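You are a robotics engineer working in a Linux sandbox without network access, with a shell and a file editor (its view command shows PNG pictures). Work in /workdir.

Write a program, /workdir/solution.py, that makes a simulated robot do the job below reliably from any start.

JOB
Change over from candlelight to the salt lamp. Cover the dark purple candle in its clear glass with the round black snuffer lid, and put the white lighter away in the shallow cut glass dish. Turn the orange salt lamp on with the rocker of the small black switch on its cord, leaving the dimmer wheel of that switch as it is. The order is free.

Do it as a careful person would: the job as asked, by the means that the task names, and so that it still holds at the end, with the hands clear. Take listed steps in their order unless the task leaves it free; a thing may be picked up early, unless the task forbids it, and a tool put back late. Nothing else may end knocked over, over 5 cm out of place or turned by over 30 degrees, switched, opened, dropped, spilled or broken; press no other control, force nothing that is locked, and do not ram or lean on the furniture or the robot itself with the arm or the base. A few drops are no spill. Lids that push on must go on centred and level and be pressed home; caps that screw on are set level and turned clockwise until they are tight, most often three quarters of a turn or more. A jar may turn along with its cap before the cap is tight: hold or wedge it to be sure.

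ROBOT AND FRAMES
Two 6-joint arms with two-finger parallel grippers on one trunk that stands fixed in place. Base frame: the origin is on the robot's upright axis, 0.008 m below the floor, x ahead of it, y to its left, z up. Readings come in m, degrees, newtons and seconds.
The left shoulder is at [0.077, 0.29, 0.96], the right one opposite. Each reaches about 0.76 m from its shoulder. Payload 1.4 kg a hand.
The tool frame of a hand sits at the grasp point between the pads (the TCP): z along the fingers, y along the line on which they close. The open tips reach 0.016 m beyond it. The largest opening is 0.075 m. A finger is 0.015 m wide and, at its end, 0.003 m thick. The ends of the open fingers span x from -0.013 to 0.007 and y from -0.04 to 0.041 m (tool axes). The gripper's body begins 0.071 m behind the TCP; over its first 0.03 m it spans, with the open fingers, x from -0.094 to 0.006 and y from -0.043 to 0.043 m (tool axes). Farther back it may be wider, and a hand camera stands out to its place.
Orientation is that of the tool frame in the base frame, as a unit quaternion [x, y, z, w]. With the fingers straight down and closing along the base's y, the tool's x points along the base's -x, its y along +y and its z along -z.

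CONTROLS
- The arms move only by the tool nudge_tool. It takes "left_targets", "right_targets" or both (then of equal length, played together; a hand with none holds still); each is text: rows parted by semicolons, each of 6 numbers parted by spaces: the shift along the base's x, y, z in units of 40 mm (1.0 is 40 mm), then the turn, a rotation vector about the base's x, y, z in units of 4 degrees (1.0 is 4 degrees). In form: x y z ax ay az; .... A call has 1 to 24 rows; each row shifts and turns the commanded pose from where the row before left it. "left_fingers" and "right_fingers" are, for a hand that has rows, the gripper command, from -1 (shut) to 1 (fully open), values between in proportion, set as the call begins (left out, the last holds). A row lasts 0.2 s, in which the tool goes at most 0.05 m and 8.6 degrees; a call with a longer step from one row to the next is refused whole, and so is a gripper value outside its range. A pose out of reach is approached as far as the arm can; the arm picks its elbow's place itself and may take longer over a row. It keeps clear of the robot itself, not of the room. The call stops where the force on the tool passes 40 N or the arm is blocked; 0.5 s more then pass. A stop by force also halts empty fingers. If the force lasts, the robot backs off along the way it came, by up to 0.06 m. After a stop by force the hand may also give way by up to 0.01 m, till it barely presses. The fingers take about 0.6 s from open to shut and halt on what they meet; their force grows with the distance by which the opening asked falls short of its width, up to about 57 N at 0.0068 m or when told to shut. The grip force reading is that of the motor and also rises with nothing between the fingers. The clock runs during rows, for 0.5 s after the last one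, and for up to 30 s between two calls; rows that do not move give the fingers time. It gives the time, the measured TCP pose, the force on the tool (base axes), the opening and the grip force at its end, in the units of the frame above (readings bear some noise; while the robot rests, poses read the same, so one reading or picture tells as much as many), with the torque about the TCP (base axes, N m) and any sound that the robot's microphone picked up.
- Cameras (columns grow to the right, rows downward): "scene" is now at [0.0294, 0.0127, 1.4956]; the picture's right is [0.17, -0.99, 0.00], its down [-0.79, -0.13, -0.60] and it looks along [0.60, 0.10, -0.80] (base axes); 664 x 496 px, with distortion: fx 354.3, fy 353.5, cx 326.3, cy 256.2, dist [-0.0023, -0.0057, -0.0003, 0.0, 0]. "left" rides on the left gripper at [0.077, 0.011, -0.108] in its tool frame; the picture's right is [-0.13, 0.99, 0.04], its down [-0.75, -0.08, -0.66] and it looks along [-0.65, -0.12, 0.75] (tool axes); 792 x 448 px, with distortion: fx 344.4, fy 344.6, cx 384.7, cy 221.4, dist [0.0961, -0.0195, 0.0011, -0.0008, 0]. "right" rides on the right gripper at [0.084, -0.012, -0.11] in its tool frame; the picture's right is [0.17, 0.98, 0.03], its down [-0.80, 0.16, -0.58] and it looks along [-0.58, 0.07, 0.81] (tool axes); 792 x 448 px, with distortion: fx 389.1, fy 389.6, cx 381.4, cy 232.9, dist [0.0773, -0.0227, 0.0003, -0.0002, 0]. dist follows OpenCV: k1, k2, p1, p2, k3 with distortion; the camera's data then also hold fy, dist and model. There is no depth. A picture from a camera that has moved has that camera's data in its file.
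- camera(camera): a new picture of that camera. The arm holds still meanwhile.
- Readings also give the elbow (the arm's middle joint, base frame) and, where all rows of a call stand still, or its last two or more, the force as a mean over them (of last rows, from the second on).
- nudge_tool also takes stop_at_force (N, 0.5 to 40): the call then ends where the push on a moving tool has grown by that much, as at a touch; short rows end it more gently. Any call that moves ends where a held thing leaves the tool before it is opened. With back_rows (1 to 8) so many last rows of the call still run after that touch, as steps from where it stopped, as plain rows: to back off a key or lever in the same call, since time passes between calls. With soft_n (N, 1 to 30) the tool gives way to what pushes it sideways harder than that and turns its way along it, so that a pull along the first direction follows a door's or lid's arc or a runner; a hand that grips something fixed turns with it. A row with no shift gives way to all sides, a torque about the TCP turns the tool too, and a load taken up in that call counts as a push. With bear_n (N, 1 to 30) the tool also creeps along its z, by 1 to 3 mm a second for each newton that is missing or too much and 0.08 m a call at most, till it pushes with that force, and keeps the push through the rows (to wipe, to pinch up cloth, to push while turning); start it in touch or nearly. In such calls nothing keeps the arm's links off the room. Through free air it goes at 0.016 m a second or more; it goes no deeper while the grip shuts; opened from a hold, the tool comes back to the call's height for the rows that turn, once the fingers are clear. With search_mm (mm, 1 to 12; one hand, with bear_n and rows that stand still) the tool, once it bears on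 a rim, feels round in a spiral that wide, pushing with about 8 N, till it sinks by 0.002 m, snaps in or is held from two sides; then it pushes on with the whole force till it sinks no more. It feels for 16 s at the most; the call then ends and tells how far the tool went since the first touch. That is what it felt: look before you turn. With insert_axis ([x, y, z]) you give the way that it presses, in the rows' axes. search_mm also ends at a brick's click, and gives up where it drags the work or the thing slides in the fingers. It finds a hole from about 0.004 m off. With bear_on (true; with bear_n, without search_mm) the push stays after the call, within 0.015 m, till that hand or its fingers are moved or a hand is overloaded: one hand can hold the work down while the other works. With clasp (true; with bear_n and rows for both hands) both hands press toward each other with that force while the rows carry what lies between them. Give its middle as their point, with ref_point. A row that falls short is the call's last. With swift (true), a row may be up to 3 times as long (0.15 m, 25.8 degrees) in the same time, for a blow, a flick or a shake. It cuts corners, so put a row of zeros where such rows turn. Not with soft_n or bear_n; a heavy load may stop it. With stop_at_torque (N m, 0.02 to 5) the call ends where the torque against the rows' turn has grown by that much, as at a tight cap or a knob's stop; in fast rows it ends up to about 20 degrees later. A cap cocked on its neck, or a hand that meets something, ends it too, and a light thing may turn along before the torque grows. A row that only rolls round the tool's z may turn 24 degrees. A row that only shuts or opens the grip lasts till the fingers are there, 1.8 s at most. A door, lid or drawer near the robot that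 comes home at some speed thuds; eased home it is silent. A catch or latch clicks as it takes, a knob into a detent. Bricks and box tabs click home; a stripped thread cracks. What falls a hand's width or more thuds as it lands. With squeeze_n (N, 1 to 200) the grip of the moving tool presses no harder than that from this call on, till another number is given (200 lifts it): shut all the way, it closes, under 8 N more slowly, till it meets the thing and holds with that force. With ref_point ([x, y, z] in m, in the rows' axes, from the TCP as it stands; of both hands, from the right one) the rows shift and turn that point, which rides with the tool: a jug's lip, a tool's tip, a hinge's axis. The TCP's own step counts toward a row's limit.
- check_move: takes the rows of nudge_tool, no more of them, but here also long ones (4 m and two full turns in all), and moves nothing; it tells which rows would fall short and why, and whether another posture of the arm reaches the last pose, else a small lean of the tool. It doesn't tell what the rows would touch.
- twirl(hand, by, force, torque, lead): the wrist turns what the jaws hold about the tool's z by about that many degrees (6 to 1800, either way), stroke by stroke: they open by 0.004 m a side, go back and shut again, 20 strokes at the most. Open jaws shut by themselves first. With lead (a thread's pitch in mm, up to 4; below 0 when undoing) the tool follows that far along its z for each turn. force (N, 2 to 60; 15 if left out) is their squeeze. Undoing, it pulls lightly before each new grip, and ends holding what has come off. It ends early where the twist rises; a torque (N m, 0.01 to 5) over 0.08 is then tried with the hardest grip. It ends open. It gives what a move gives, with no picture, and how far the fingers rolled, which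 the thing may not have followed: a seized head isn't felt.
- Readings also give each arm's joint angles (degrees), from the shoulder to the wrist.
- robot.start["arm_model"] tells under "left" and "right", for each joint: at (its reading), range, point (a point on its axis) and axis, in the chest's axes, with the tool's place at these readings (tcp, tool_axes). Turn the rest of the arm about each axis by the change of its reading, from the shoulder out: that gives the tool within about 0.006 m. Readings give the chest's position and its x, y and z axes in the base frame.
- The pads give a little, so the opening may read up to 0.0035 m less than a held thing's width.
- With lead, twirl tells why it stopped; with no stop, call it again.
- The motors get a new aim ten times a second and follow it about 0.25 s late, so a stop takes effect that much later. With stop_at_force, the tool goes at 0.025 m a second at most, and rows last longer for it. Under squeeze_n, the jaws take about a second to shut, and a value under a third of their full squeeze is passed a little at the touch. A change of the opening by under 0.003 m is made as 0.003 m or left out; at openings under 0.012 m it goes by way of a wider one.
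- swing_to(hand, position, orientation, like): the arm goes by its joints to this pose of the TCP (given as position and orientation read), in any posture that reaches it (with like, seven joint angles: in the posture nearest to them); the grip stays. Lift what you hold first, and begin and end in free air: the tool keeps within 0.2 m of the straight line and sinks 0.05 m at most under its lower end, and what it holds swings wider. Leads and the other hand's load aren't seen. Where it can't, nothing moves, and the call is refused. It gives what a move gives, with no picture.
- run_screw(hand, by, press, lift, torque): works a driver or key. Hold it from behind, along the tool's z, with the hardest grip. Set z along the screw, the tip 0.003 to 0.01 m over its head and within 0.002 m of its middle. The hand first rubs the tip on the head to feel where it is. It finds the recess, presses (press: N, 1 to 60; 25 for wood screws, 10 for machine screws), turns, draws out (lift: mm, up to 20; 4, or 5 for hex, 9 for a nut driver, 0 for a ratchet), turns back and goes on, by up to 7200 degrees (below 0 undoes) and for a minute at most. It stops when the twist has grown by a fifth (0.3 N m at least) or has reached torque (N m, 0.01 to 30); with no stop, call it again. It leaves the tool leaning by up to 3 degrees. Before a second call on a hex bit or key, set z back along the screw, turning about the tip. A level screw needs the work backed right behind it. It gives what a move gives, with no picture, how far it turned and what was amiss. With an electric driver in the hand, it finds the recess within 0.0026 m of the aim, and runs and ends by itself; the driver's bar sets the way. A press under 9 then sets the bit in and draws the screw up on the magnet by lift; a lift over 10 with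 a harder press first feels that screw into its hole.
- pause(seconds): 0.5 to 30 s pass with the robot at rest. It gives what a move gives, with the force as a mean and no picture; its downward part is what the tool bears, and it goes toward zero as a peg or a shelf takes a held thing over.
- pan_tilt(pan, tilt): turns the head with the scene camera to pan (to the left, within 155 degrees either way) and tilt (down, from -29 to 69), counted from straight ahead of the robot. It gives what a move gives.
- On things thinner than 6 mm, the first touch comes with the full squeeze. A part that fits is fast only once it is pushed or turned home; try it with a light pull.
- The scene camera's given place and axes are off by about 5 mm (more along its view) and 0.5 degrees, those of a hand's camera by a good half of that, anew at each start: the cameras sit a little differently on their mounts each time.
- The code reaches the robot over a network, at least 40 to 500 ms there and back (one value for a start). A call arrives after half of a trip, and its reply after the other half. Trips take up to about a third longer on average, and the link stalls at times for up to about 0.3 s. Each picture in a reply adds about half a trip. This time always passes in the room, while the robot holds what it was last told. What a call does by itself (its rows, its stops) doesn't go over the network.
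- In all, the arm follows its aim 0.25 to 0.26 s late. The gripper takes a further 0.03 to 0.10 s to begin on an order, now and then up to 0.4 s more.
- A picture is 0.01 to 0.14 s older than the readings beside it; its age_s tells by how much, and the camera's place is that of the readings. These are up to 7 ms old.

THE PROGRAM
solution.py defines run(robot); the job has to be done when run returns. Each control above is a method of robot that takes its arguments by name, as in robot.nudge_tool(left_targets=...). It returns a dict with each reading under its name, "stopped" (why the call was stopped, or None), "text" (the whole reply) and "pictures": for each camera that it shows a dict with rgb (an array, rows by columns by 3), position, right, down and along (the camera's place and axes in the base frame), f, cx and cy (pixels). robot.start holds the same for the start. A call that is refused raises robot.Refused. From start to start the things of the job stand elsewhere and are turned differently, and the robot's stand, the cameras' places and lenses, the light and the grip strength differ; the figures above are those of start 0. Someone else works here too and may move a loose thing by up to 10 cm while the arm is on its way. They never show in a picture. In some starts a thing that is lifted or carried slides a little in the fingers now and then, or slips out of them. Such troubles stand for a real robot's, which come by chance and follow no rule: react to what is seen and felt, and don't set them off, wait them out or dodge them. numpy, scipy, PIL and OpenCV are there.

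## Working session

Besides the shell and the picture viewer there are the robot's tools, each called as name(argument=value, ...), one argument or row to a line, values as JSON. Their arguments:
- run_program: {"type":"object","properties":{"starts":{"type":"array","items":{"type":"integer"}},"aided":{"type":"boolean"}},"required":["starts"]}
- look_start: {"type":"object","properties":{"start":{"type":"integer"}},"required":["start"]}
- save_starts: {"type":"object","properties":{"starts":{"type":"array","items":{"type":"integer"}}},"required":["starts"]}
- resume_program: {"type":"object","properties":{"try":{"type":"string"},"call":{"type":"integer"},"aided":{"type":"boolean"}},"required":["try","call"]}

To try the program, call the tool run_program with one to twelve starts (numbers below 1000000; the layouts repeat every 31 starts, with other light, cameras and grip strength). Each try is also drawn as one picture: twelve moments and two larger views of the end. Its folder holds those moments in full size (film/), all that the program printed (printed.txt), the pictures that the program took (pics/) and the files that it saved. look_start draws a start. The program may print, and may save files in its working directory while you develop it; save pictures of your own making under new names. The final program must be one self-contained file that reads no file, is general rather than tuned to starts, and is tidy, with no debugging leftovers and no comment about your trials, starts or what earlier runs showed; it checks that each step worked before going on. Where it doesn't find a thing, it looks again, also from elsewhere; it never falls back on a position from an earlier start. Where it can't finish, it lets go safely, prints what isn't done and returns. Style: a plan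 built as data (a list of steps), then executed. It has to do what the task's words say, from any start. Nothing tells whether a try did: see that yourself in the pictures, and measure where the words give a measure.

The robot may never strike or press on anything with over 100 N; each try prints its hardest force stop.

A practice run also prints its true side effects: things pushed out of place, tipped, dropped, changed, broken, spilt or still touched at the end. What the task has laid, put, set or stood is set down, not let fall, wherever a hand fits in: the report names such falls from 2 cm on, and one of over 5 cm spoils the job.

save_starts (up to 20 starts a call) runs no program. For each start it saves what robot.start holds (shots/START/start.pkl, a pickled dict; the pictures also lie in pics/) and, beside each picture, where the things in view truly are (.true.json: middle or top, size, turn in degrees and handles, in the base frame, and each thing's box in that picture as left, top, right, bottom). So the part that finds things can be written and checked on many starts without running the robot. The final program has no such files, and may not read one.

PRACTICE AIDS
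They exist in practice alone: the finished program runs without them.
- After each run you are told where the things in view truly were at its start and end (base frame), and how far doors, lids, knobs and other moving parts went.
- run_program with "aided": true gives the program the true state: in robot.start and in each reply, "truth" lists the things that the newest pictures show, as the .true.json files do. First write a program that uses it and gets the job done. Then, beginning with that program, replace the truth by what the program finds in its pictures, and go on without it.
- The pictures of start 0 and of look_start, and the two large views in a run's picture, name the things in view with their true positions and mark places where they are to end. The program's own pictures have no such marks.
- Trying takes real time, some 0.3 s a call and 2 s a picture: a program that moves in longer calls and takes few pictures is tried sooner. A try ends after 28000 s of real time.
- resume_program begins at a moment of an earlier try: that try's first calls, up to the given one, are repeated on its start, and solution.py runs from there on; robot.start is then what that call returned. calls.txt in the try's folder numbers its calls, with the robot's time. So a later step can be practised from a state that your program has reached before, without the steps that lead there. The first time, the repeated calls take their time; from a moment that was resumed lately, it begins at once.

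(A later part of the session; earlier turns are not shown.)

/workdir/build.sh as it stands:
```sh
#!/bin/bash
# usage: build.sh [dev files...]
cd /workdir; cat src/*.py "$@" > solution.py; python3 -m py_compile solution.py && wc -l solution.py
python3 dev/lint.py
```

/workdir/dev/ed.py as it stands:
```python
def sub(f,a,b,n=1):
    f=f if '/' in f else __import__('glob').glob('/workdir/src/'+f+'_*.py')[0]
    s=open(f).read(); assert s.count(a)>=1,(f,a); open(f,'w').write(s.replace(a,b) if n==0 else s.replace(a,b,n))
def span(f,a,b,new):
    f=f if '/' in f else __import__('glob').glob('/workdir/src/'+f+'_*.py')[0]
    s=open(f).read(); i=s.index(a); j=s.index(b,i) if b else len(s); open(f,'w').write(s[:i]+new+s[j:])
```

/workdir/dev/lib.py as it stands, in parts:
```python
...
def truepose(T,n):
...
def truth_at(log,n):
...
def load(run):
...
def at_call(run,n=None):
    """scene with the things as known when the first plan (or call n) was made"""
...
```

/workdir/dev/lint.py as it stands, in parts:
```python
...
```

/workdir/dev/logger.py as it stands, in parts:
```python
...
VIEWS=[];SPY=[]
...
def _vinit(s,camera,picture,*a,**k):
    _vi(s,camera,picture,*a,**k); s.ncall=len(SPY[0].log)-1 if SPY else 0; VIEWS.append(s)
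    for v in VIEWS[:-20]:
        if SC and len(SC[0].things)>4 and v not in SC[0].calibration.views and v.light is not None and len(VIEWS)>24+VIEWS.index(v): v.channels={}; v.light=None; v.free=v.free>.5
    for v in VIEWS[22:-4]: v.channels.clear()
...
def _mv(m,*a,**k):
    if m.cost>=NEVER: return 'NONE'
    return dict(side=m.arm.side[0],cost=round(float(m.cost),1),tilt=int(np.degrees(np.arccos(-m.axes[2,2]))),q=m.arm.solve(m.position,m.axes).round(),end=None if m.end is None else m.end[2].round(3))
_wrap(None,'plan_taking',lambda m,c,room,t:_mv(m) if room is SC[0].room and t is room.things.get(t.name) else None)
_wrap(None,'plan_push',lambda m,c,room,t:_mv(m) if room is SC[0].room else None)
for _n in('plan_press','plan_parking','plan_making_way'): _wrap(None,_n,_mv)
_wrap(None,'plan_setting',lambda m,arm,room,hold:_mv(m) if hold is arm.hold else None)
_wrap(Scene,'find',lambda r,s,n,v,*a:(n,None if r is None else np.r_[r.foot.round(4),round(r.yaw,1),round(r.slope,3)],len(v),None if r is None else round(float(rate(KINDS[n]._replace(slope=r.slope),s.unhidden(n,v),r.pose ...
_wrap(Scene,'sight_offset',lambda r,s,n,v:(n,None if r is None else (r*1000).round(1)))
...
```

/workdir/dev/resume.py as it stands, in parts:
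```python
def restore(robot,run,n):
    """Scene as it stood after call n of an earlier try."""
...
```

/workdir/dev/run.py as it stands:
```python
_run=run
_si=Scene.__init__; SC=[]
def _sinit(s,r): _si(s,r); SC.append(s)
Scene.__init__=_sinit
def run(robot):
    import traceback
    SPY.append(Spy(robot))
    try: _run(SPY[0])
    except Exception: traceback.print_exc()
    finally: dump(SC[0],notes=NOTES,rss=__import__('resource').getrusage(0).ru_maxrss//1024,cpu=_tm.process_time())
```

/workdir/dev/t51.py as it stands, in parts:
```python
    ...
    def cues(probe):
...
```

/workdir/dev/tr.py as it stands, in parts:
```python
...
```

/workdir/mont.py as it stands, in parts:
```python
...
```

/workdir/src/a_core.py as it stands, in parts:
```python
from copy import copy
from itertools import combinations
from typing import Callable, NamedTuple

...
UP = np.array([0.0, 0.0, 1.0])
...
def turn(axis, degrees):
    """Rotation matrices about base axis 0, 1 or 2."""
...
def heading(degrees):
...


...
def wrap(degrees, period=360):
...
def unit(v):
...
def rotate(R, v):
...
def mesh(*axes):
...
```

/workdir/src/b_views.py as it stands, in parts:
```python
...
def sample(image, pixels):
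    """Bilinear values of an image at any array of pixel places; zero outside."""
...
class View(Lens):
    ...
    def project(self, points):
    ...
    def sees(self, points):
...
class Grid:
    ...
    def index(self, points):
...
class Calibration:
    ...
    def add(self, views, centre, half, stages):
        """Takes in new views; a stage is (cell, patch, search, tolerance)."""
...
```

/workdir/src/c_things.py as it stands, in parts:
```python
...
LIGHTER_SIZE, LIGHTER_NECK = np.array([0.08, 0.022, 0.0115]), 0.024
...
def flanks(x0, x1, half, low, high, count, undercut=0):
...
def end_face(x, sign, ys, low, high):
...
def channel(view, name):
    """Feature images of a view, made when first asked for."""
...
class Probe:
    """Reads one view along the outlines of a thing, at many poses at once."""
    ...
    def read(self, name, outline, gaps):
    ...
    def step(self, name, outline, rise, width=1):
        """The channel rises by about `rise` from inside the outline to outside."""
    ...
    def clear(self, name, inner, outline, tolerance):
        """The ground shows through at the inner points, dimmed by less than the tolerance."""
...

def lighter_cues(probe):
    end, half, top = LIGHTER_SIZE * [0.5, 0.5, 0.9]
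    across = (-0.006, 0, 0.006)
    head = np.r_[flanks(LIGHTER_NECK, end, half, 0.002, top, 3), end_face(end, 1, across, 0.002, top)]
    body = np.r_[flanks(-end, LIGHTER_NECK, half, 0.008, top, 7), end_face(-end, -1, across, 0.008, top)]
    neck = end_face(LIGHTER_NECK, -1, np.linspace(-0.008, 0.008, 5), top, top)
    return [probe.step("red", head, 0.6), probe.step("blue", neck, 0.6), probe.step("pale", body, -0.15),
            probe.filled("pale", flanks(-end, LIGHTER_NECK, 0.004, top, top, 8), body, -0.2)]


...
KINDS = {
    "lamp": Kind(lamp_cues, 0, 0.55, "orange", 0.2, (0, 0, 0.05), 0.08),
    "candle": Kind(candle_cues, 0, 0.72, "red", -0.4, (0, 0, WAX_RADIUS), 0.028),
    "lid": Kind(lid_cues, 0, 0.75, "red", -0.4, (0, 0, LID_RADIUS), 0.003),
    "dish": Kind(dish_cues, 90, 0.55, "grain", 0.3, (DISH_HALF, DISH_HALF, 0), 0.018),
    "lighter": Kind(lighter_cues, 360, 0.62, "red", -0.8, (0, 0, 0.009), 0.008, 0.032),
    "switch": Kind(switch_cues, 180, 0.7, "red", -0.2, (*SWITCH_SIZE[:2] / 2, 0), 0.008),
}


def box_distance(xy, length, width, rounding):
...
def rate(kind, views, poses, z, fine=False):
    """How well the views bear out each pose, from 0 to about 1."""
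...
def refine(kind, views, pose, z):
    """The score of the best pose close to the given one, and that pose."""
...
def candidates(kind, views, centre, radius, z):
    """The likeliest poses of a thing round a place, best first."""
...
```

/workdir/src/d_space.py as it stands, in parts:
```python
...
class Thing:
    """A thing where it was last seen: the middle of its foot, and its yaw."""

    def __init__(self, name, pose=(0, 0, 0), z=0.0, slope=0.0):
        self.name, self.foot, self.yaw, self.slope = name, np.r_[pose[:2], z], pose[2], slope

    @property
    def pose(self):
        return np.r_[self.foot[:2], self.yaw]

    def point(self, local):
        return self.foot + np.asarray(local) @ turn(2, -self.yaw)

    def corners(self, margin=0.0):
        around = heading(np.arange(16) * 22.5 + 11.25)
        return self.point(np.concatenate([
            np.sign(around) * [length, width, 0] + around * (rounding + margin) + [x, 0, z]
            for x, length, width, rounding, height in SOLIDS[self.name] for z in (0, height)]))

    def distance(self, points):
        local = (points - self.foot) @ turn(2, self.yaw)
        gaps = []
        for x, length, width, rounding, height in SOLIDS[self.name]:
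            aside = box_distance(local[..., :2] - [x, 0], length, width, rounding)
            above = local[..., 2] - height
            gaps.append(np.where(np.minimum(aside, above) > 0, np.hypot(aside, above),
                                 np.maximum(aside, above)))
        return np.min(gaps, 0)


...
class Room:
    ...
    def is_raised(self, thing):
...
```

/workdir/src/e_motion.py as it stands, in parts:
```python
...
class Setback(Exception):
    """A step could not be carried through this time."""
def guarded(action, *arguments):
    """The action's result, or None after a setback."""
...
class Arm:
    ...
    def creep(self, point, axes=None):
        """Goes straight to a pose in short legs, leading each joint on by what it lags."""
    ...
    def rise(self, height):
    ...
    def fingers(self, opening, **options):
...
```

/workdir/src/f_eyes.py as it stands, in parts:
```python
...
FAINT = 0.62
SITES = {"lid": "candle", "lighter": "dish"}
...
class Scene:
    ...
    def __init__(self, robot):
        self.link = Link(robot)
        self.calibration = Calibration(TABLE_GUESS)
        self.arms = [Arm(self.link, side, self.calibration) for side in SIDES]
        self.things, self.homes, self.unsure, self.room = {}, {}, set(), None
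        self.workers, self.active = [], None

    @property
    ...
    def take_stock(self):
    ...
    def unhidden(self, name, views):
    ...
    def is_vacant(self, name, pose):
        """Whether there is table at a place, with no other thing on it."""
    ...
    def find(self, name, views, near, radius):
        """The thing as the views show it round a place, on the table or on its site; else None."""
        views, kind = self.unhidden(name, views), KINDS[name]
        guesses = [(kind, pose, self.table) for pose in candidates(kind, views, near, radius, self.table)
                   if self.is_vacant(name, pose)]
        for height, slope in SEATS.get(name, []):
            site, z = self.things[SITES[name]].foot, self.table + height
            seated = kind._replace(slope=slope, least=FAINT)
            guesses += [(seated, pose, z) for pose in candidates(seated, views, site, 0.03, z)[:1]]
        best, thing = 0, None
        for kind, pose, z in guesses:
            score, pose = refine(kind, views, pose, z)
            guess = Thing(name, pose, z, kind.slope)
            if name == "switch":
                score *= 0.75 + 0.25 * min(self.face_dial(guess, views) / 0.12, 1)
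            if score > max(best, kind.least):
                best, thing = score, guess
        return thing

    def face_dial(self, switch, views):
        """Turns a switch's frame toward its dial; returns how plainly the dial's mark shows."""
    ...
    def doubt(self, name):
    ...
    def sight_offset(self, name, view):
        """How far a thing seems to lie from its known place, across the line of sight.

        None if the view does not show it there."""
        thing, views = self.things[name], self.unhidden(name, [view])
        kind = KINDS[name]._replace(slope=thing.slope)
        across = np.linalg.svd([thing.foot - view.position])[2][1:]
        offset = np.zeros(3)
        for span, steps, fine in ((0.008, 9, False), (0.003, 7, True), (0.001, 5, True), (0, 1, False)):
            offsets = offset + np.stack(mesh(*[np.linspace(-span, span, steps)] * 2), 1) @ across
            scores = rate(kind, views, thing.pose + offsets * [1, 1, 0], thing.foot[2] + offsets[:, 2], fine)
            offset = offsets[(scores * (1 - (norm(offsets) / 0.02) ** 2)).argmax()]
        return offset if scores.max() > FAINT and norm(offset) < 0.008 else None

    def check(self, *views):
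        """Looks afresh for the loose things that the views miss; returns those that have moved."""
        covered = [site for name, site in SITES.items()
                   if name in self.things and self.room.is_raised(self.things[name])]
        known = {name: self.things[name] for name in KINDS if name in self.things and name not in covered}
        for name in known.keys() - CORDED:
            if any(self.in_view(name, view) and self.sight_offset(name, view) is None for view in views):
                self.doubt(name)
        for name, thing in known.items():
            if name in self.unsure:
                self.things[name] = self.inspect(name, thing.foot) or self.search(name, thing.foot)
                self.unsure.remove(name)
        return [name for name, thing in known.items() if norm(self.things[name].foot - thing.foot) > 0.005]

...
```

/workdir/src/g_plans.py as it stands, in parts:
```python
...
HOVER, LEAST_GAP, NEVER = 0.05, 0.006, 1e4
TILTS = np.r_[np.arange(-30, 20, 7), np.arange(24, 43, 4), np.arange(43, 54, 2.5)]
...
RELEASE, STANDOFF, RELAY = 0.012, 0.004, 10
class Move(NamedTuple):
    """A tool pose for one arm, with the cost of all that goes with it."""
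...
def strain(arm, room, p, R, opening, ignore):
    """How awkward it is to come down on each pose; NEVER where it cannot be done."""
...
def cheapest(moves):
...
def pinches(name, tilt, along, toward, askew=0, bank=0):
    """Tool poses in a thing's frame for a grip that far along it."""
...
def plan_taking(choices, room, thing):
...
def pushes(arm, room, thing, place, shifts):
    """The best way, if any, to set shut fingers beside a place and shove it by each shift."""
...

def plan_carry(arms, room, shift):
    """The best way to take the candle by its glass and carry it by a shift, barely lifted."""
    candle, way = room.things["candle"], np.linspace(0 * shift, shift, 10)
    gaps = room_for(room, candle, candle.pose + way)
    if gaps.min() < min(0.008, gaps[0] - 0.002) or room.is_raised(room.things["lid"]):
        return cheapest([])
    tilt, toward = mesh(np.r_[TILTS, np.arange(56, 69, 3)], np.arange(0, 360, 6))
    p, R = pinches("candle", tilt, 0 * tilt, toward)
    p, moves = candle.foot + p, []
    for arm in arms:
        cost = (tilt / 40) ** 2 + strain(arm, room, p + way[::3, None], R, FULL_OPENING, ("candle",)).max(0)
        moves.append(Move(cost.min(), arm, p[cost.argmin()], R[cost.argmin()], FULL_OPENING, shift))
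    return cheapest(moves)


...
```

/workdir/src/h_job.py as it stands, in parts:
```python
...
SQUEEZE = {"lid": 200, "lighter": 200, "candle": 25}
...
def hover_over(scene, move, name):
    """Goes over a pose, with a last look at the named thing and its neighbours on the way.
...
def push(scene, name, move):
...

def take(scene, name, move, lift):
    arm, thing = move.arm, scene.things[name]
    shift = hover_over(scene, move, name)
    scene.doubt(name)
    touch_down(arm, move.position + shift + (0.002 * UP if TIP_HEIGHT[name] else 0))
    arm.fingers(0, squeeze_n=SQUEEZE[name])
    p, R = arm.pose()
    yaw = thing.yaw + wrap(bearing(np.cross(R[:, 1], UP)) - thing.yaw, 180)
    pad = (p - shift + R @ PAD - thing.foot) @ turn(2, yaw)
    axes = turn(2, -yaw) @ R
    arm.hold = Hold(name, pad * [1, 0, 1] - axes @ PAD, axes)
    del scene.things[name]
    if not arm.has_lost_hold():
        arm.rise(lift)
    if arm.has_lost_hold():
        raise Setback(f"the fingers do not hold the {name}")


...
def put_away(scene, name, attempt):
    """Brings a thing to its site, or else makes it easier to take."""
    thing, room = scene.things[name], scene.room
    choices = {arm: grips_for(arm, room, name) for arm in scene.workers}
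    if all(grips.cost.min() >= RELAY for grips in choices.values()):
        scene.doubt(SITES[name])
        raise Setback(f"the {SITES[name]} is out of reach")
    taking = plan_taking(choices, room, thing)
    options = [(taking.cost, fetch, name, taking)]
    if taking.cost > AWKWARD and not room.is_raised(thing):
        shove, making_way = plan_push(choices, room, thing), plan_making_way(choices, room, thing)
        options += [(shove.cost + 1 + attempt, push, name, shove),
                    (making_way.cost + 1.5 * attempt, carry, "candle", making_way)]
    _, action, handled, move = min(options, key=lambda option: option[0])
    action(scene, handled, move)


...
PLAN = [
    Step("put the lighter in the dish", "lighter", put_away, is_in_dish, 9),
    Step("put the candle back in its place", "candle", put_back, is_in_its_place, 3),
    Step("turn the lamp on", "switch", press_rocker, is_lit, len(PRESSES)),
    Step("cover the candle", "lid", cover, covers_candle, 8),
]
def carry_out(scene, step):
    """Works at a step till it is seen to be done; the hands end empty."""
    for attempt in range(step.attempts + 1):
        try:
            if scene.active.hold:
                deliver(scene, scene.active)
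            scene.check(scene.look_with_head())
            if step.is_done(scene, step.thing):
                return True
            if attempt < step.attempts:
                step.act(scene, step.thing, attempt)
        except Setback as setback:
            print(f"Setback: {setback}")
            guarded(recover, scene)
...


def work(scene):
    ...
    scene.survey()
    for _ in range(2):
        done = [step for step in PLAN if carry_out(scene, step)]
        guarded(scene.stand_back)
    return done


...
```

View /workdir/tmp.png

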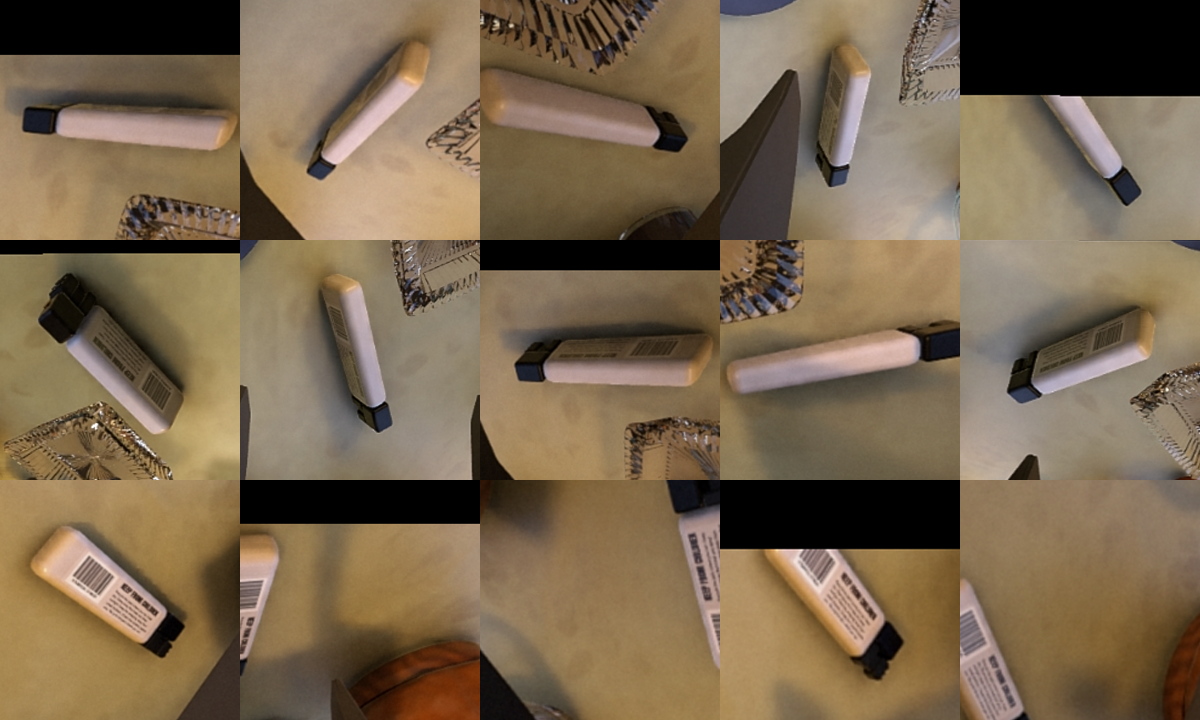

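```bash
cd /workdir && python3 - <<'E'
exec(open('/workdir/dev/ed.py').read())
sub('a','from itertools import combinations\n','from functools import partial\nfrom itertools import combinations\n')
sub('c','''def lighter_cues(probe):
    end, half, top = LIGHTER_SIZE * [0.5, 0.5, 0.9]
    across = (-0.006, 0, 0.006)
''','''def lighter_cues(probe, size=LIGHTER_SIZE):
    end, half, top = size * [0.5, 0.5, 1] - [0, 0, 0.0012]
    across = np.linspace(-0.55, 0.55, 3) * half
''')
sub('c','np.linspace(-0.008, 0.008, 5), top, top)','np.linspace(-0.73, 0.73, 5) * half, top, top)')
sub('c','flanks(-end, LIGHTER_NECK, 0.004, top, top, 8)','flanks(-end, LIGHTER_NECK, 0.36 * half, top, top, 8)')
sub('c','''SWITCH_SIZE[:2] / 2, 0), 0.008),
}
''','''SWITCH_SIZE[:2] / 2, 0), 0.008),
}
LIGHTER_ON_EDGE = KINDS["lighter"]._replace(cues=partial(lighter_cues, size=LIGHTER_SIZE[[0, 2, 1]]), height=0.014)
''')
E
cat > dev/t76.py <<'E'
exec(open('dev/lib.py').read())
def best(k,V,near,sc):
    R=[refine(k,V,p,sc.table) for p in candidates(k,V,near,.06,sc.table)]
    return max(R,key=lambda r:r[0],default=(0,near))
def lab(V,th):
    out=[]
    for s in(1,-1):
        P=th.point(np.stack(mesh(np.linspace(-.025,.015,12),[s*.00575],[.007,.011,.015]),1)); n=s*heading(th.yaw+90)
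        out.append(['%.2f:%.1f'%(f,np.median(sample(channel(v,'grain'),v.project(P)))) for v in V if (f:=unit(v.position-P.mean(0))@n)>.1 and v.sees(P).all()])
    return out
for run in sys.argv[1:]:
    sc=at_call(run,200); k=0
    for x in sc.d['notes']:
        if x[2]=='find' and x[3][0]=='lighter' and x[3][2]<15:
            T=truth_at(sc.log,x[0]); tp=truepose(T,'lighter'); V=sc.unhidden('lighter',sc.V[x[1]-2:x[1]+1])
            if T['lighter']['centre'][2]-sc.table>.016 or (k:=k+1)>14: continue
            a,b=best(KINDS['lighter'],V,tp,sc),best(LIGHTER_ON_EDGE,V,tp,sc); sums=sum(np.array(LIGHTER_ON_EDGE.cues(Probe(v,LIGHTER_ON_EDGE,b[1][None],sc.table,False))) for v in V)
            print(run,x[1],'t%d flat %.2f edge %.2f'%(T['lighter']['tilt'],a[0],b[0]),((b[1]-tp)[:2]*1000).round(),wrap(b[1][2]-tp[2]).round(),(sums[:,0]/(sums[:,1]+15)).ravel().round(2),lab(V,Thing('lighter',b[1],sc.table)) if T['lighter']['tilt']>50 else '')
E
python3 dev/t76.py 046_start271 046_start276 040_start216 040_start243 042_start249
```

```text
046_start271 38 t0 flat 0.95 edge 0.45 [-1. -2.] -2.0 [0.52 0.12 0.8  0.84] 
046_start271 44 t90 flat 0.40 edge 0.84 [1. 2.] -2.0 [0.75 0.94 0.8  0.88] [['0.45:-4.3'], ['0.13:-3.4', '0.26:-3.5']]
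046_start271 48 t90 flat 0.47 edge 0.77 [1. 2.] -2.0 [0.74 0.96 0.57 0.89] [['0.39:-3.9'], ['0.34:-3.3']]
046_start271 51 t90 flat 0.51 edge 0.71 [0. 0.] -0.0 [0.82 0.97 0.38 0.87] [[], ['0.49:-3.1', '0.37:-3.4', '0.17:-3.4']]
046_start271 54 t90 flat 0.51 edge 0.77 [1. 1.] -0.0 [0.82 0.98 0.48 0.92] [[], ['0.34:-3.2', '0.24:-3.2']]
046_start271 57 t90 flat 0.44 edge 0.72 [1. 2.] -0.0 [0.59 0.88 0.61 0.88] [['0.11:-3.2', '0.35:-3.7'], ['0.29:-3.2']]
046_start271 67 t90 flat 0.53 edge 0.76 [0. 0.] -2.0 [0.9  0.97 0.4  0.95] [[], ['0.64:-2.8', '0.71:-3.1', '0.36:-3.3']]
046_start271 71 t90 flat 0.52 edge 0.75 [2. 0.] -0.0 [0.72 0.9  0.56 0.9 ] [[], ['0.48:-3.2']]
046_start271 74 t90 flat 0.44 edge 0.80 [1. 3.] -0.0 [0.81 0.96 0.55 0.95] [['0.13:-3.6', '0.32:-3.7'], ['0.56:-3.4']]
046_start271 77 t90 flat 0.42 edge 0.68 [1. 1.] -3.0 [0.59 0.91 0.5  0.8 ] [['0.28:-3.7'], ['0.30:-3.1', '0.13:-3.5']]
046_start271 80 t90 flat 0.46 edge 0.67 [-0.  1.] -1.0 [0.73 0.97 0.33 0.85] [[], ['0.51:-3.3']]
046_start271 90 t90 flat 0.38 edge 0.77 [-1.  2.] 0.0 [0.68 0.93 0.62 0.88] [['0.22:-3.9'], ['0.45:-3.4']]
046_start271 94 t90 flat 0.41 edge 0.84 [1. 2.] 0.0 [0.79 0.95 0.72 0.92] [['0.40:-4.0', '0.11:-3.3'], ['0.30:-3.3']]
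046_start271 97 t90 flat 0.42 edge 0.78 [0. 1.] -0.0 [0.79 0.96 0.56 0.89] [[], ['0.40:-3.1', '0.56:-3.3']]
046_start276 28 t0 flat 0.95 edge 0.59 [-7. -3.] 0.0 [0.6  0.73 0.34 0.82] 
040_start216 34 t0 flat 0.82 edge 0.47 [-4. -1.] 1.0 [0.34 0.36 0.53 0.77] 
040_start243 34 t0 flat 0.86 edge 0.53 [-13.   5.] -7.0 [0.46 0.45 0.49 0.78] 
042_start249 8 t0 flat 0.88 edge 0.55 [-5.  6.] -9.0 [0.52 0.97 0.23 0.78] 
042_start249 14 t0 flat 0.88 edge 0.83 [-4. -1.] -0.0 [0.77 0.84 0.81 0.9 ] 
042_start249 14 t0 flat 0.88 edge 0.83 [-4. -1.] -0.0 [0.77 0.84 0.81 0.9 ] 
042_start249 21 t0 flat 0.89 edge 0.45 [-4. -2.] -4.0 [0.21 0.33 0.58 0.95] 
```

```bash
cd /workdir && python3 - <<'E'
exec(open('/workdir/dev/ed.py').read())
sub('c','''    body = np.r_[flanks(-end, LIGHTER_NECK, half, 0.008, top, 7), end_face(-end, -1, across, 0.008, top)]
''','''    lit = top - 0.0023
    body = np.r_[flanks(-end, LIGHTER_NECK, half, lit, top, 7), end_face(-end, -1, across, lit, top)]
''')
s=open('src/c_things.py').read().rstrip('\n')+'''


def label_side(views, lighter):
    """The flank, as the sign of its y, on which a lighter that lies on edge shows print."""
    def roughness(view, y, z):
        line = lighter.point(np.linspace([-0.03, y, z], [0.02, y, z], 26))
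        return abs(np.diff(sample(channel(view, "red"), view.project(line)))).mean()

    vote = 0
    for view in views:
        facing = unit(view.position - lighter.foot) @ heading(lighter.yaw + 90)
        if abs(facing) > 0.2 and view.sees(lighter.corners()).all():
            flank = roughness(view, np.sign(facing) * LIGHTER_SIZE[2] / 2, LIGHTER_SIZE[1] / 2)
            vote += facing * np.log(flank / roughness(view, 0, LIGHTER_SIZE[1]) / 2.5)
    return 1 if vote > 0 else -1


'''
open('src/c_things.py','w').write(s)
E
cat > dev/t77.py <<'E'
exec(open('dev/lib.py').read())
sc=at_call('046_start271',200); T=truth_at(sc.log,300); tp=truepose(T,'lighter'); out=[]; S=[]
for i in range(42,100,3):
    V=sc.unhidden('lighter',sc.V[i:i+3]); s,p=refine(LIGHTER_ON_EDGE,V,tp,sc.table); l=Thing('lighter',p,sc.table); S.append('%.2f%+d'%(s,label_side(V,l)))
    def r(view,y,z): return abs(np.diff(sample(channel(view, "red"), view.project(l.point(np.linspace([-0.03, y, z], [0.02, y, z], 26)))))).mean()
    for v in V:
        f=unit(v.position - l.foot) @ heading(l.yaw + 90)
        if abs(f)>.2 and v.sees(l.corners()).all(): out.append((round(f,2),v.camera[0],r(v,np.sign(f)*.00575,.011),r(v,0,.022)))
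print(S); print(' '.join('%+.2f%s:%.3f/%.3f'%o for o in sorted(out)))
E
python3 dev/t77.py
```

```text
['0.87-1', '0.88-1', '0.92-1', '0.90-1', '0.79-1', '0.83-1', '0.76-1', '0.85-1', '0.90-1', '0.85-1', '0.92-1', '0.77-1', '0.85-1', '0.49-1', '0.93-1', '0.84-1', '0.87-1', '0.94-1', '0.85-1', '0.84-1']
-0.68r:0.074/0.008 -0.65r:0.054/0.015 -0.65r:0.060/0.009 -0.56l:0.056/0.006 -0.55r:0.051/0.006 -0.51r:0.045/0.006 -0.49r:0.052/0.006 -0.48r:0.045/0.012 -0.48r:0.054/0.009 -0.45l:0.054/0.008 -0.41r:0.043/0.008 -0.35r:0.041/0.007 -0.34r:0.051/0.005 -0.34s:0.018/0.011 -0.32l:0.045/0.007 -0.30l:0.028/0.006 -0.29l:0.019/0.007 -0.28l:0.015/0.009 -0.25l:0.030/0.005 -0.24r:0.031/0.005 -0.23r:0.025/0.012 -0.22l:0.026/0.005 +0.23l:0.015/0.017 +0.31l:0.010/0.013 +0.32l:0.013/0.005 +0.36l:0.011/0.006 +0.40l:0.007/0.008 +0.40l:0.008/0.005 +0.47l:0.012/0.007
```

```bash
cd /workdir && python3 - <<'E'
exec(open('/workdir/dev/ed.py').read())
sub('d','''    """A thing where it was last seen: the middle of its foot, and its yaw."""

    def __init__(self, name, pose=(0, 0, 0), z=0.0, slope=0.0):
        self.name, self.foot, self.yaw, self.slope = name, np.r_[pose[:2], z], pose[2], slope
''','''    """A thing where it was last seen: the middle of its foot, and its yaw.

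    If it has tipped onto its edge, `tipped` is the sign of the y toward which its top faces."""

    def __init__(self, name, pose=(0, 0, 0), z=0.0, slope=0.0):
        self.name, self.foot, self.yaw = name, np.r_[pose[:2], z], pose[2]
        self.slope, self.tipped = slope, 0
''')
sub('f','''        views, kind = self.unhidden(name, views), KINDS[name]
        guesses = [(kind, pose, self.table) for pose in candidates(kind, views, near, radius, self.table)
                   if self.is_vacant(name, pose)]
''','''        views = self.unhidden(name, views)
        kinds = [KINDS[name], LIGHTER_ON_EDGE] if name == "lighter" else [KINDS[name]]
        guesses = [(kind, pose, self.table) for kind in kinds
                   for pose in candidates(kind, views, near, radius, self.table) if self.is_vacant(name, pose)]
''')
sub('f','seated = kind._replace(slope=slope, least=FAINT)','seated = KINDS[name]._replace(slope=slope, least=FAINT)')
sub('f','''            if name == "switch":
                score *=''','''            if kind is LIGHTER_ON_EDGE:
                guess.tipped = label_side(views, guess)
            if name == "switch":
                score *=''')
sub('f','kind = KINDS[name]._replace(slope=thing.slope)','kind = LIGHTER_ON_EDGE if thing.tipped else KINDS[name]._replace(slope=thing.slope)')
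sub('f','''        self.things, self.homes, self.unsure, self.room = {}, {}, set(), None
        self.workers, self.active = [], None
''','''        self.things, self.homes, self.unsure, self.lost = {}, {}, set(), set()
        self.room, self.workers, self.active = None, [], None
''')
sub('f','''                        return thing
        raise Setback(f"the {name} is nowhere in sight")''','''                        return thing
        self.lost.add(name)
        raise Setback(f"the {name} is nowhere in sight")''')
sub('f','''        covered = [site for name, site in SITES.items()
                   if name in self.things and self.room.is_raised(self.things[name])]
        known = {name: self.things[name] for name in KINDS if name in self.things and name not in covered}
''','''        hidden = self.lost | {site for name, site in SITES.items()
                              if name in self.things and self.room.is_raised(self.things[name])}
        known = {name: self.things[name] for name in KINDS if name in self.things and name not in hidden}
''')
sub('g','''def plan_carry(''','''def plan_toppling(arms, room, thing):
    """The shove at its upper edge that lays the lighter flat again, top up if that can be done."""
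    upper = Thing(thing.name, thing.pose, room.table + 0.013)
    return cheapest(move._replace(cost=move.cost + 20 * (place[3] != thing.tipped))
                    for place in flanks(-0.027, 0.027, LIGHTER_SIZE[2] / 2, 0, 0, 3) for arm in arms
                    for move in pushes(arm, room, upper, place, [-0.02 * place[3] * heading(thing.yaw + 90)]))


def plan_carry(''')
sub('h','''    thing, room = scene.things[name], scene.room
    choices =''','''    thing, room = scene.things[name], scene.room
    if thing.tipped:
        return push(scene, name, plan_toppling(scene.workers, room, thing))
    choices =''')
sub('h','''    action(scene, handled, move)
''','''    return action(scene, handled, move)
''')
sub('h','''    for attempt in range(step.attempts + 1):
        try:''','''    for attempt in range(step.attempts + 1):
        if scene.lost & {step.thing, SITES.get(step.thing)}:
            break
        try:''')
sub('h','''    for _ in range(2):
        done =''','''    for _ in range(2):
        scene.lost.clear()
        done =''')
sub('/workdir/dev/logger.py','len(VIEWS)>24+VIEWS.index(v)','len(VIEWS)>45+VIEWS.index(v)')
sub('/workdir/dev/run.py','rate(KINDS[n]._replace(slope=r.slope),','rate(LIGHTER_ON_EDGE if r.tipped else KINDS[n]._replace(slope=r.slope),')
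sub('/workdir/dev/run.py',"'plan_making_way'):","'plan_making_way','plan_toppling','plan_nearing'):")
E
sed -n 116,122p runs/046_start271/calls.txt
cat > dev/x10.py <<'E'
def _run(robot):
    robot=robot._r; SPY.clear()
    sc=restore(robot,'046_start271',119); new=dict(sc.things)
    sc.active=sc.arms[0]; sc.take_stock(); sc.things.update(new); sc.unsure={'lighter'}
    print(carry_out(sc,PLAN[0])); guarded(sc.stand_back)
E
./build.sh dev/logger.py dev/resume.py dev/run.py dev/x10.py
```

```text
116 283.7 s nudge_tool
117 285.6 s nudge_tool
118 288.5 s nudge_tool
119 289.6 s nudge_tool
120 289.7 s camera
121 294.5 s nudge_tool
122 294.7 s camera
2179 solution.py
unused: []Traceback (most recent call last):
  File "<stdin>", line 72, in <module>
  File "<string>", line 3, in sub
AssertionError: ('/workdir/dev/run.py', 'rate(KINDS[n]._replace(slope=r.slope),')
```

```bash
cd /workdir && python3 - <<'E'
exec(open('/workdir/dev/ed.py').read())
sub('/workdir/dev/logger.py','rate(KINDS[n]._replace(slope=r.slope),','rate(LIGHTER_ON_EDGE if r.tipped else KINDS[n]._replace(slope=r.slope),')
sub('/workdir/dev/logger.py',"'plan_making_way'):","'plan_making_way','plan_toppling','plan_nearing'):")
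E
./build.sh dev/logger.py dev/resume.py dev/run.py dev/x10.py
```

```text
2179 solution.py
unused: []
```

resume_program(
  try="046_start271",
  call=119,
  aided=true,
)

```text
start 271: the program ran to its end; ended at 617 s after 182 calls; force stops 0; side effects: none; picture: runs/047_start271/film.png
truly, at the start (base frame, m): candle snuffer lid middle [0.47, 0.039, 0.776], turned -167.0 degrees; glass candle middle [0.566, -0.019, 0.801], turned -83.0 degrees; lighter middle [0.68, -0.006, 0.769], turned -89.0 degrees; cut glass dish middle [0.561, 0.113, 0.774], turned -35.0 degrees; salt lamp switch middle [0.72, -0.179, 0.778], turned to -12.0 degrees (shut -12.0, open 12.0); lipstick cap middle [0.362, 0.086, 0.813], turned -95.0 degrees; lipstick cap middle [0.4, 0.171, 0.813], turned -125.0 degrees; lipstick middle [0.362, 0.086, 0.796], turned -95.0 degrees; lipstick middle [0.4, 0.171, 0.796], turned -125.0 degrees; lipstick cap middle [0.461, 0.174, 0.813], turned -133.0 degrees; lipstick middle [0.461, 0.174, 0.796], turned -133.0 degrees; palette lid middle [0.535, 0.283, 0.775], turned to -0.0 degrees (shut 0.0, open 135.0); eyeshadow palette middle [0.535, 0.283, 0.768], turned -22.0 degrees; eyeshadow pot lid middle [0.585, 0.2, 0.783], turned -128.0 degrees; eyeshadow pot middle [0.585, 0.2, 0.774], turned -128.0 degrees; swatch card middle [0.556, 0.343, 0.764], turned -122.0 degrees
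truly, at the end (base frame, m): candle snuffer lid middle [0.47, 0.039, 0.776], turned -167.0 degrees; glass candle middle [0.596, -0.101, 0.801], turned -88.0 degrees; lighter middle [0.549, 0.111, 0.787], turned 9.0 degrees; cut glass dish middle [0.562, 0.113, 0.774], turned -35.0 degrees
truly, parts that move: salt lamp switch turns from -12 (shut) to 12 (open) degrees: -12 at the start, -12 to -12 on the way, -12 at the end; palette lid turns from 0 (shut) to 135 (open) degrees: -0 at the start, -0 to -0 on the way, -0 at the end; lighter button slides from 0 (shut) to 4 (open) mm: -0 at the start, -0 to -0 on the way, -0 at the end; dimmer dial turns from -120 (shut) to 120 (open) degrees: 120 at the start, 120 to 120 on the way, 120 at the end
True
```

```bash
cd /workdir && W=1500 python3 dev/brief.py '047_*' | cut -c250-; python3 dev/tr.py 047_start271 lighter 118; python3 - <<'E'
exec(open('dev/lib.py').read())
d=pickle.load(open('runs/047_start271/log.pkl','rb')); print([x for x in d['notes'] if x[2]=='plan_toppling'])
E
```

```text
 t28|118 SETBACK the left row 8 (left hand): the held thing left th|v40 lam s0.82 h0|v40 can None|v40 can s0.92 h0 e[-29 82]|v40 lid s0.94 h0 e[0 1]{d188 z-25 t0}|v40 dis s0.91 h0 e[1 -1]|v40 lig s0.95 h0 e[112 -34]{d86 z1 t90}|v40 swi s0.89 h0|v44 lig s0.91 h0 e[1 1]{d86 z1 t90}|126 toppling l c23 t32|v50 lig s0.90 h0 e[1 1]{d97 z1 t90}|148 toppling r c3 t32|v56 lig s0.89 h0 e[1 1]{d86 z1 t90}|173 toppling l c23 t32|v62 lig s0.93 h0 e[1 0]{d95 z1 t90}|196 toppling l c3 t32|v68 lig s0.93 h0 e[1 2]{d90 z1 t90}|217 toppling l c23 t32|v70 can None|v73 can s0.83 h0 e[1 -0]|v77 lig s0.95 h0 e[1 1]{d103 z1 t90}|246 toppling l c3 t32|v83 lig s0.93 h0 e[1 1]{d85 z-5 t0}|267 take l c2 t27|grip21.8|280 set l c0 t18|v91 lig s0.87 h18 e[2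 -0]{d13 z13 t10}
118:569 27 775 -33 90 h77 | 138:566 22 775 -38 90 h35 | 139:562 17 775 -42 90 h35 | 161:565 19 775 -41 90 h39 | 162:568 22 775 -41 90 h40 | 163:573 27 775 -40 90 h41 | 185:568 21 775 -44 90 h31 | 186:565 18 775 -46 90 h34 | 207:570 22 775 -37 90 h30 | 208:572 25 776 -36 72 h31 | 210:570 23 775 -36 90 h69 | 236:566 17 775 -40 90 h29 | 237:560 10 775 -43 89 h33 | 256:561 12 775 -40 90 h29 | 257:565 16 775 -36 81 h32 | 258:573 27 772 -35 14 h38 | 259:574 29 769 -35 0 h43 | 279:577 30 769 -46 0 h17 | 280:574 31 806 -46 1 h19 | 281:516 108 828 4 18 h15 | 284:544 108 827 9 11 h16 | 285:549 106 823 9 10 h16 | 286:546 109 808 10 11 h16 | 287:549 109 803 10 10 h16 | 288:552 109 800 10 9 h15 | 289:554 110 797 10 9 h16 | 290:549 111 791 10 10 h15 | 291:549 111 787 9 10 h19
[(126, 44, 'plan_toppling', {'side': 'l', 'cost': 23.4, 'tilt': 32, 'q': array([-27.,  65.,  51.,  33.,  -1.,   1.]), 'end': array([  0.56 ,   0.016, 311.759])}, 1.2), (148, 50, 'plan_toppling', {'side': 'r', 'cost': 3.4, 'tilt': 32, 'q': array([30., 60., 60., 28.,  1., -2.]), 'end': array([  0.572,   0.029, 331.141])}, 1.3), (173, 56, 'plan_toppling', {'side': 'l', 'cost': 23.4, 'tilt': 32, 'q': array([-27.,  66.,  48.,  34.,  -1.,   1.]), 'end': array([  0.563,   0.018, 304.159])}, 1.2), (196, 62, 'plan_toppling', {'side': 'l', 'cost': 3.4, 'tilt': 32, 'q': array([-31.,  61.,  58.,  29.,   1.,  -2.]), 'end': array([  0.576,   0.03 , 328.141])}, 1.2), (217, 68, 'plan_toppling', {'side': 'l', 'cost': 23.4, 'tilt': 32, 'q': array([-27.,  66.,  48.,  34.,  -1.,   1.]), 'end': array([  0.561,   0.013, 308.459])}, 1.1), (246, 77, 'plan_toppling', {'side': 'l', 'cost': 3.4, 'tilt': 32, 'q': array([-32.,  61.,  57.,  29.,   1.,  -2.]), 'end': array([  0.571,   0.023, 330.541])}, 1.3)]
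```

```bash
cd /workdir && python3 - <<'E'
exec(open('/workdir/dev/ed.py').read())
span('g','def plan_toppling(','def plan_carry(','''def plan_toppling(arms, room, thing):
    """The rising shove that rolls a tipped lighter flat, or else a level one that gains room for that."""
    moves = []
    for place in flanks(-0.027, 0.027, LIGHTER_SIZE[2] / 2, 0, 0, 3):
        rolls = place[3] == thing.tipped
        for arm in arms:
            for move in pushes(arm, room, thing, place, [-0.02 * place[3] * heading(thing.yaw + 90)]):
                moves.append(move._replace(cost=move.cost + 100 * abs(place[0]) + 20 * (not rolls),
                                           position=move.position + 0.004 * rolls * UP,
                                           end=move.end._replace(position=move.end.position + 0.021 * rolls * UP)))
    return cheapest(moves)


''')
E
./build.sh dev/logger.py dev/resume.py dev/run.py dev/x10.py
```

```text
2184 solution.py
unused: []
```

resume_program(
  try="046_start271",
  call=119,
  aided=true,
)

```text
start 271: the program ran to its end; ended at 685 s after 218 calls; force stops 0; side effects: lighter tipped; picture: runs/048_start271/film.png
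truly, at the start (base frame, m): candle snuffer lid middle [0.47, 0.039, 0.776], turned -167.0 degrees; glass candle middle [0.566, -0.019, 0.801], turned -83.0 degrees; lighter middle [0.68, -0.006, 0.769], turned -89.0 degrees; cut glass dish middle [0.561, 0.113, 0.774], turned -35.0 degrees; salt lamp switch middle [0.72, -0.179, 0.778], turned to -12.0 degrees (shut -12.0, open 12.0); lipstick cap middle [0.362, 0.086, 0.813], turned -95.0 degrees; lipstick cap middle [0.4, 0.171, 0.813], turned -125.0 degrees; lipstick middle [0.362, 0.086, 0.796], turned -95.0 degrees; lipstick middle [0.4, 0.171, 0.796], turned -125.0 degrees; lipstick cap middle [0.461, 0.174, 0.813], turned -133.0 degrees; lipstick middle [0.461, 0.174, 0.796], turned -133.0 degrees; palette lid middle [0.535, 0.283, 0.775], turned to -0.0 degrees (shut 0.0, open 135.0); eyeshadow palette middle [0.535, 0.283, 0.768], turned -22.0 degrees; eyeshadow pot lid middle [0.585, 0.2, 0.783], turned -128.0 degrees; eyeshadow pot middle [0.585, 0.2, 0.774], turned -128.0 degrees; swatch card middle [0.556, 0.343, 0.764], turned -122.0 degrees
truly, at the end (base frame, m): candle snuffer lid middle [0.47, 0.039, 0.776], turned -167.0 degrees; glass candle middle [0.596, -0.101, 0.801], turned -88.0 degrees; lighter middle [0.563, 0.026, 0.775], turned -15.0 degrees; cut glass dish middle [0.561, 0.113, 0.774], turned -35.0 degrees; salt lamp switch middle [0.72, -0.179, 0.778], turned to -12.0 degrees (shut -12.0, open 12.0)
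truly, parts that move: salt lamp switch turns from -12 (shut) to 12 (open) degrees: -12 at the start, -12 to -12 on the way, -12 at the end; palette lid turns from 0 (shut) to 135 (open) degrees: -0 at the start, -0 to -0 on the way, -0 at the end; lighter button slides from 0 (shut) to 4 (open) mm: -0 at the start, -0 to -0 on the way, -0 at the end; dimmer dial turns from -120 (shut) to 120 (open) degrees: 120 at the start, 120 to 120 on the way, 120 at the end
False
```

```bash
cd /workdir && W=1500 python3 dev/brief.py '048_*' | cut -c500-; python3 dev/tr.py 048_start271 lighter 118
```

```text
ig s0.90 h0 e[1 1]{d86 z1 t90}|126 toppling r c24 t32|v45 lig None|v46 lig None|v49 lig s0.95 h0 e[1 0]{d86 z1 t90}|v53 lig s0.96 h0 e[1 0]{d106 z1 t90}|160 toppling r c3 t21|v59 lig s0.71 h0 e[1 -1]{d98 z1 t90}|181 toppling r c3 t32|v65 lig s0.92 h0 e[1 1]{d86 z1 t90}|202 toppling r c24 t40|v71 lig s0.82 h0 e[1 0]{d112 z1 t90}|223 toppling r c3 t21|v77 lig s0.80 h0 e[-1 2]{d99 z1 t90}|244 toppling r c3 t32|v83 lig s0.90 h0 e[1 1]{d84 z1 t90}|265 toppling r c24 t32|v89 lig s0.65 h0 e[1 1]{d110 z1 t90}|287 toppling r c3 t21|v95 lig s0.92 h0 e[1 1]{d95 z1 t90}|308 toppling r c4 t32|v97 can None|v100 can s0.82 h0 e[2 -1]|v104 lig s0.88 h0 e[1 0]{d87 z1 t90}
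118:569 27 775 -33 90 h77 | 148:561 17 775 -34 90 h31 | 149:555 7 775 -32 90 h31 | 170:559 12 775 -32 90 h37 | 171:561 15 775 -32 90 h40 | 191:565 18 775 -31 90 h38 | 192:569 23 775 -31 90 h40 | 193:571 28 775 -31 90 h41 | 213:558 10 775 -29 90 h37 | 214:553 1 775 -27 90 h35 | 233:557 4 775 -26 90 h36 | 234:559 9 775 -25 90 h38 | 235:560 14 775 -25 90 h41 | 254:564 18 775 -25 90 h37 | 255:565 22 775 -25 90 h38 | 256:567 29 775 -25 90 h41 | 276:559 14 775 -22 90 h31 | 277:555 3 775 -21 90 h31 | 297:558 9 775 -20 90 h35 | 298:560 15 775 -20 90 h38 | 299:560 18 775 -20 90 h40 | 325:561 20 775 -19 90 h30 | 326:563 26 775 -15 89 h32 | 327:564 30 776 -15 70 h36 | 328:564 29 776 -15 75 h39 | 329:563 26 775 -15 90 h78
```

```bash
cd /workdir && python3 - <<'E'
exec(open('/workdir/dev/ed.py').read())
span('g','def plan_toppling(','def plan_carry(','''def plan_righting(arms, room, thing):
    """The best grip on a tipped lighter's upper edge for rolling it till it falls flat, top up."""
    tilt, toward = mesh(TILTS, [0, 180])
    p, R = pinches(thing.name, tilt, 0 * tilt, toward)
    frame, middle = turn(2, thing.yaw), thing.foot + LIGHTER_SIZE[1] / 2 * UP
    rolled, opening, moves = frame @ turn(0, 45 * thing.tipped), LIGHTER_SIZE[2] + 0.02, []
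    start, end = (middle + rotate(frame, p), frame @ R), (middle + 0.003 * UP + rotate(rolled, p), rolled @ R)
    for arm in arms:
        cost = (tilt / 40) ** 2 + sum(strain(arm, room, *pose, opening, (thing.name,)) for pose in (start, end))
        best = cost.argmin()
        moves.append(Move(cost[best], arm, start[0][best], start[1][best], opening, (end[0][best], end[1][best])))
    return cheapest(moves)


''')
sub('h','''    if thing.tipped:
        return push(scene, name, plan_toppling(scene.workers, room, thing))
    choices =''','''    choices =''')
sub('h','''    taking = plan_taking(choices, room, thing)
    options = [(taking.cost, fetch, name, taking)]
''','''    taking = (plan_righting if thing.tipped else plan_taking)(choices, room, thing)
    options = [(taking.cost, lay_flat if thing.tipped else fetch, name, taking)]
''')
sub('h','    return action(scene, handled, move)\n','    action(scene, handled, move)\n')
sub('h','''def take(scene''','''def lay_flat(scene, name, move):
    arm, (position, axes) = move.arm, move.end
    shift = hover_over(scene, move, name)
    scene.doubt(name)
    arm.creep(move.position + shift)
    arm.fingers(0, squeeze_n=SQUEEZE[name])
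    arm.line(position + shift, axes, 0.02)
    arm.fingers(LIGHTER_SIZE[2] + RELEASE)
    arm.line(arm.goal[0] - 0.03 * axes[:, 2])
    arm.rise(HOVER)


def take(scene''')
sub('/workdir/dev/logger.py',"'plan_toppling'","'plan_righting'")
sub('/workdir/dev/logger.py',"None if m.end is None else","None if m.end is None or len(m.end)==2 else")
E
./build.sh dev/logger.py dev/resume.py dev/run.py dev/x10.py
```

```text
2195 solution.py
unused: []
```

resume_program(
  try="046_start271",
  call=119,
  aided=true,
)

```text
start 271: the program ran to its end; ended at 539 s after 111 calls; force stops 0; side effects: none; picture: runs/049_start271/film.png
truly, at the start (base frame, m): candle snuffer lid middle [0.47, 0.039, 0.776], turned -167.0 degrees; glass candle middle [0.566, -0.019, 0.801], turned -83.0 degrees; lighter middle [0.68, -0.006, 0.769], turned -89.0 degrees; cut glass dish middle [0.561, 0.113, 0.774], turned -35.0 degrees; salt lamp switch middle [0.72, -0.179, 0.778], turned to -12.0 degrees (shut -12.0, open 12.0); lipstick cap middle [0.362, 0.086, 0.813], turned -95.0 degrees; lipstick cap middle [0.4, 0.171, 0.813], turned -125.0 degrees; lipstick middle [0.362, 0.086, 0.796], turned -95.0 degrees; lipstick middle [0.4, 0.171, 0.796], turned -125.0 degrees; lipstick cap middle [0.461, 0.174, 0.813], turned -133.0 degrees; lipstick middle [0.461, 0.174, 0.796], turned -133.0 degrees; palette lid middle [0.535, 0.283, 0.775], turned to -0.0 degrees (shut 0.0, open 135.0); eyeshadow palette middle [0.535, 0.283, 0.768], turned -22.0 degrees; eyeshadow pot lid middle [0.585, 0.2, 0.783], turned -128.0 degrees; eyeshadow pot middle [0.585, 0.2, 0.774], turned -128.0 degrees; swatch card middle [0.556, 0.343, 0.764], turned -122.0 degrees
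truly, at the end (base frame, m): candle snuffer lid middle [0.47, 0.039, 0.776], turned -167.0 degrees; glass candle middle [0.596, -0.101, 0.801], turned -88.0 degrees; lighter middle [0.548, 0.108, 0.788], turned 10.0 degrees; cut glass dish middle [0.561, 0.113, 0.774], turned -35.0 degrees
truly, parts that move: salt lamp switch turns from -12 (shut) to 12 (open) degrees: -12 at the start, -12 to -12 on the way, -12 at the end; palette lid turns from 0 (shut) to 135 (open) degrees: -0 at the start, -0 to -0 on the way, -0 at the end; lighter button slides from 0 (shut) to 4 (open) mm: -0 at the start, -0 to -0 on the way, -0 at the end; dimmer dial turns from -120 (shut) to 120 (open) degrees: 120 at the start, 120 to 120 on the way, 120 at the end
True
```

```bash
cd /workdir && W=1500 python3 dev/brief.py '049_*' | cut -c500-; python3 dev/tr.py 049_start271 lighter 118
```

```text
ig s0.91 h0 e[1 1]{d86 z1 t90}|126 righting NONE|126 push l c5 t32|126 way r c9 t27|v50 lig s0.90 h0 e[1 1]{d123 z1 t90}|150 righting NONE|150 push l c4 t21|150 way r c7 t27|v56 lig s0.92 h0 e[1 1]{d138 z1 t90}|173 righting l c2 t24|grip10.7|v59 lig [-4 2 -3]|v62 lig s0.91 h0 e[0 1]{d133 z-5 t0}|195 take l c0 t24|grip21.6|208 set l c0 t14|v70 lig s0.86 h18 e[1 0]{d14 z14 t10}
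118:569 27 775 -33 90 h77 | 138:562 16 775 -33 90 h24 | 139:557 8 775 -33 90 h23 | 140:553 2 775 -33 90 h22 | 141:546 -9 775 -34 90 h22 | 161:543 -14 775 -28 90 h18 | 163:539 -20 775 -25 90 h20 | 164:537 -23 775 -24 90 h23 | 185:536 -23 776 -25 46 h17 | 186:538 -20 774 -25 31 h18 | 187:538 -18 769 -22 0 h38 | 208:534 -14 805 -22 1 h19 | 209:522 107 831 11 16 h14 | 212:544 106 835 10 11 h15 | 213:546 105 829 10 10 h15 | 214:546 106 819 10 10 h14 | 215:546 108 809 10 10 h14 | 216:550 107 808 10 10 h15 | 217:548 107 793 10 10 h15 | 218:548 107 788 10 10 h15
```

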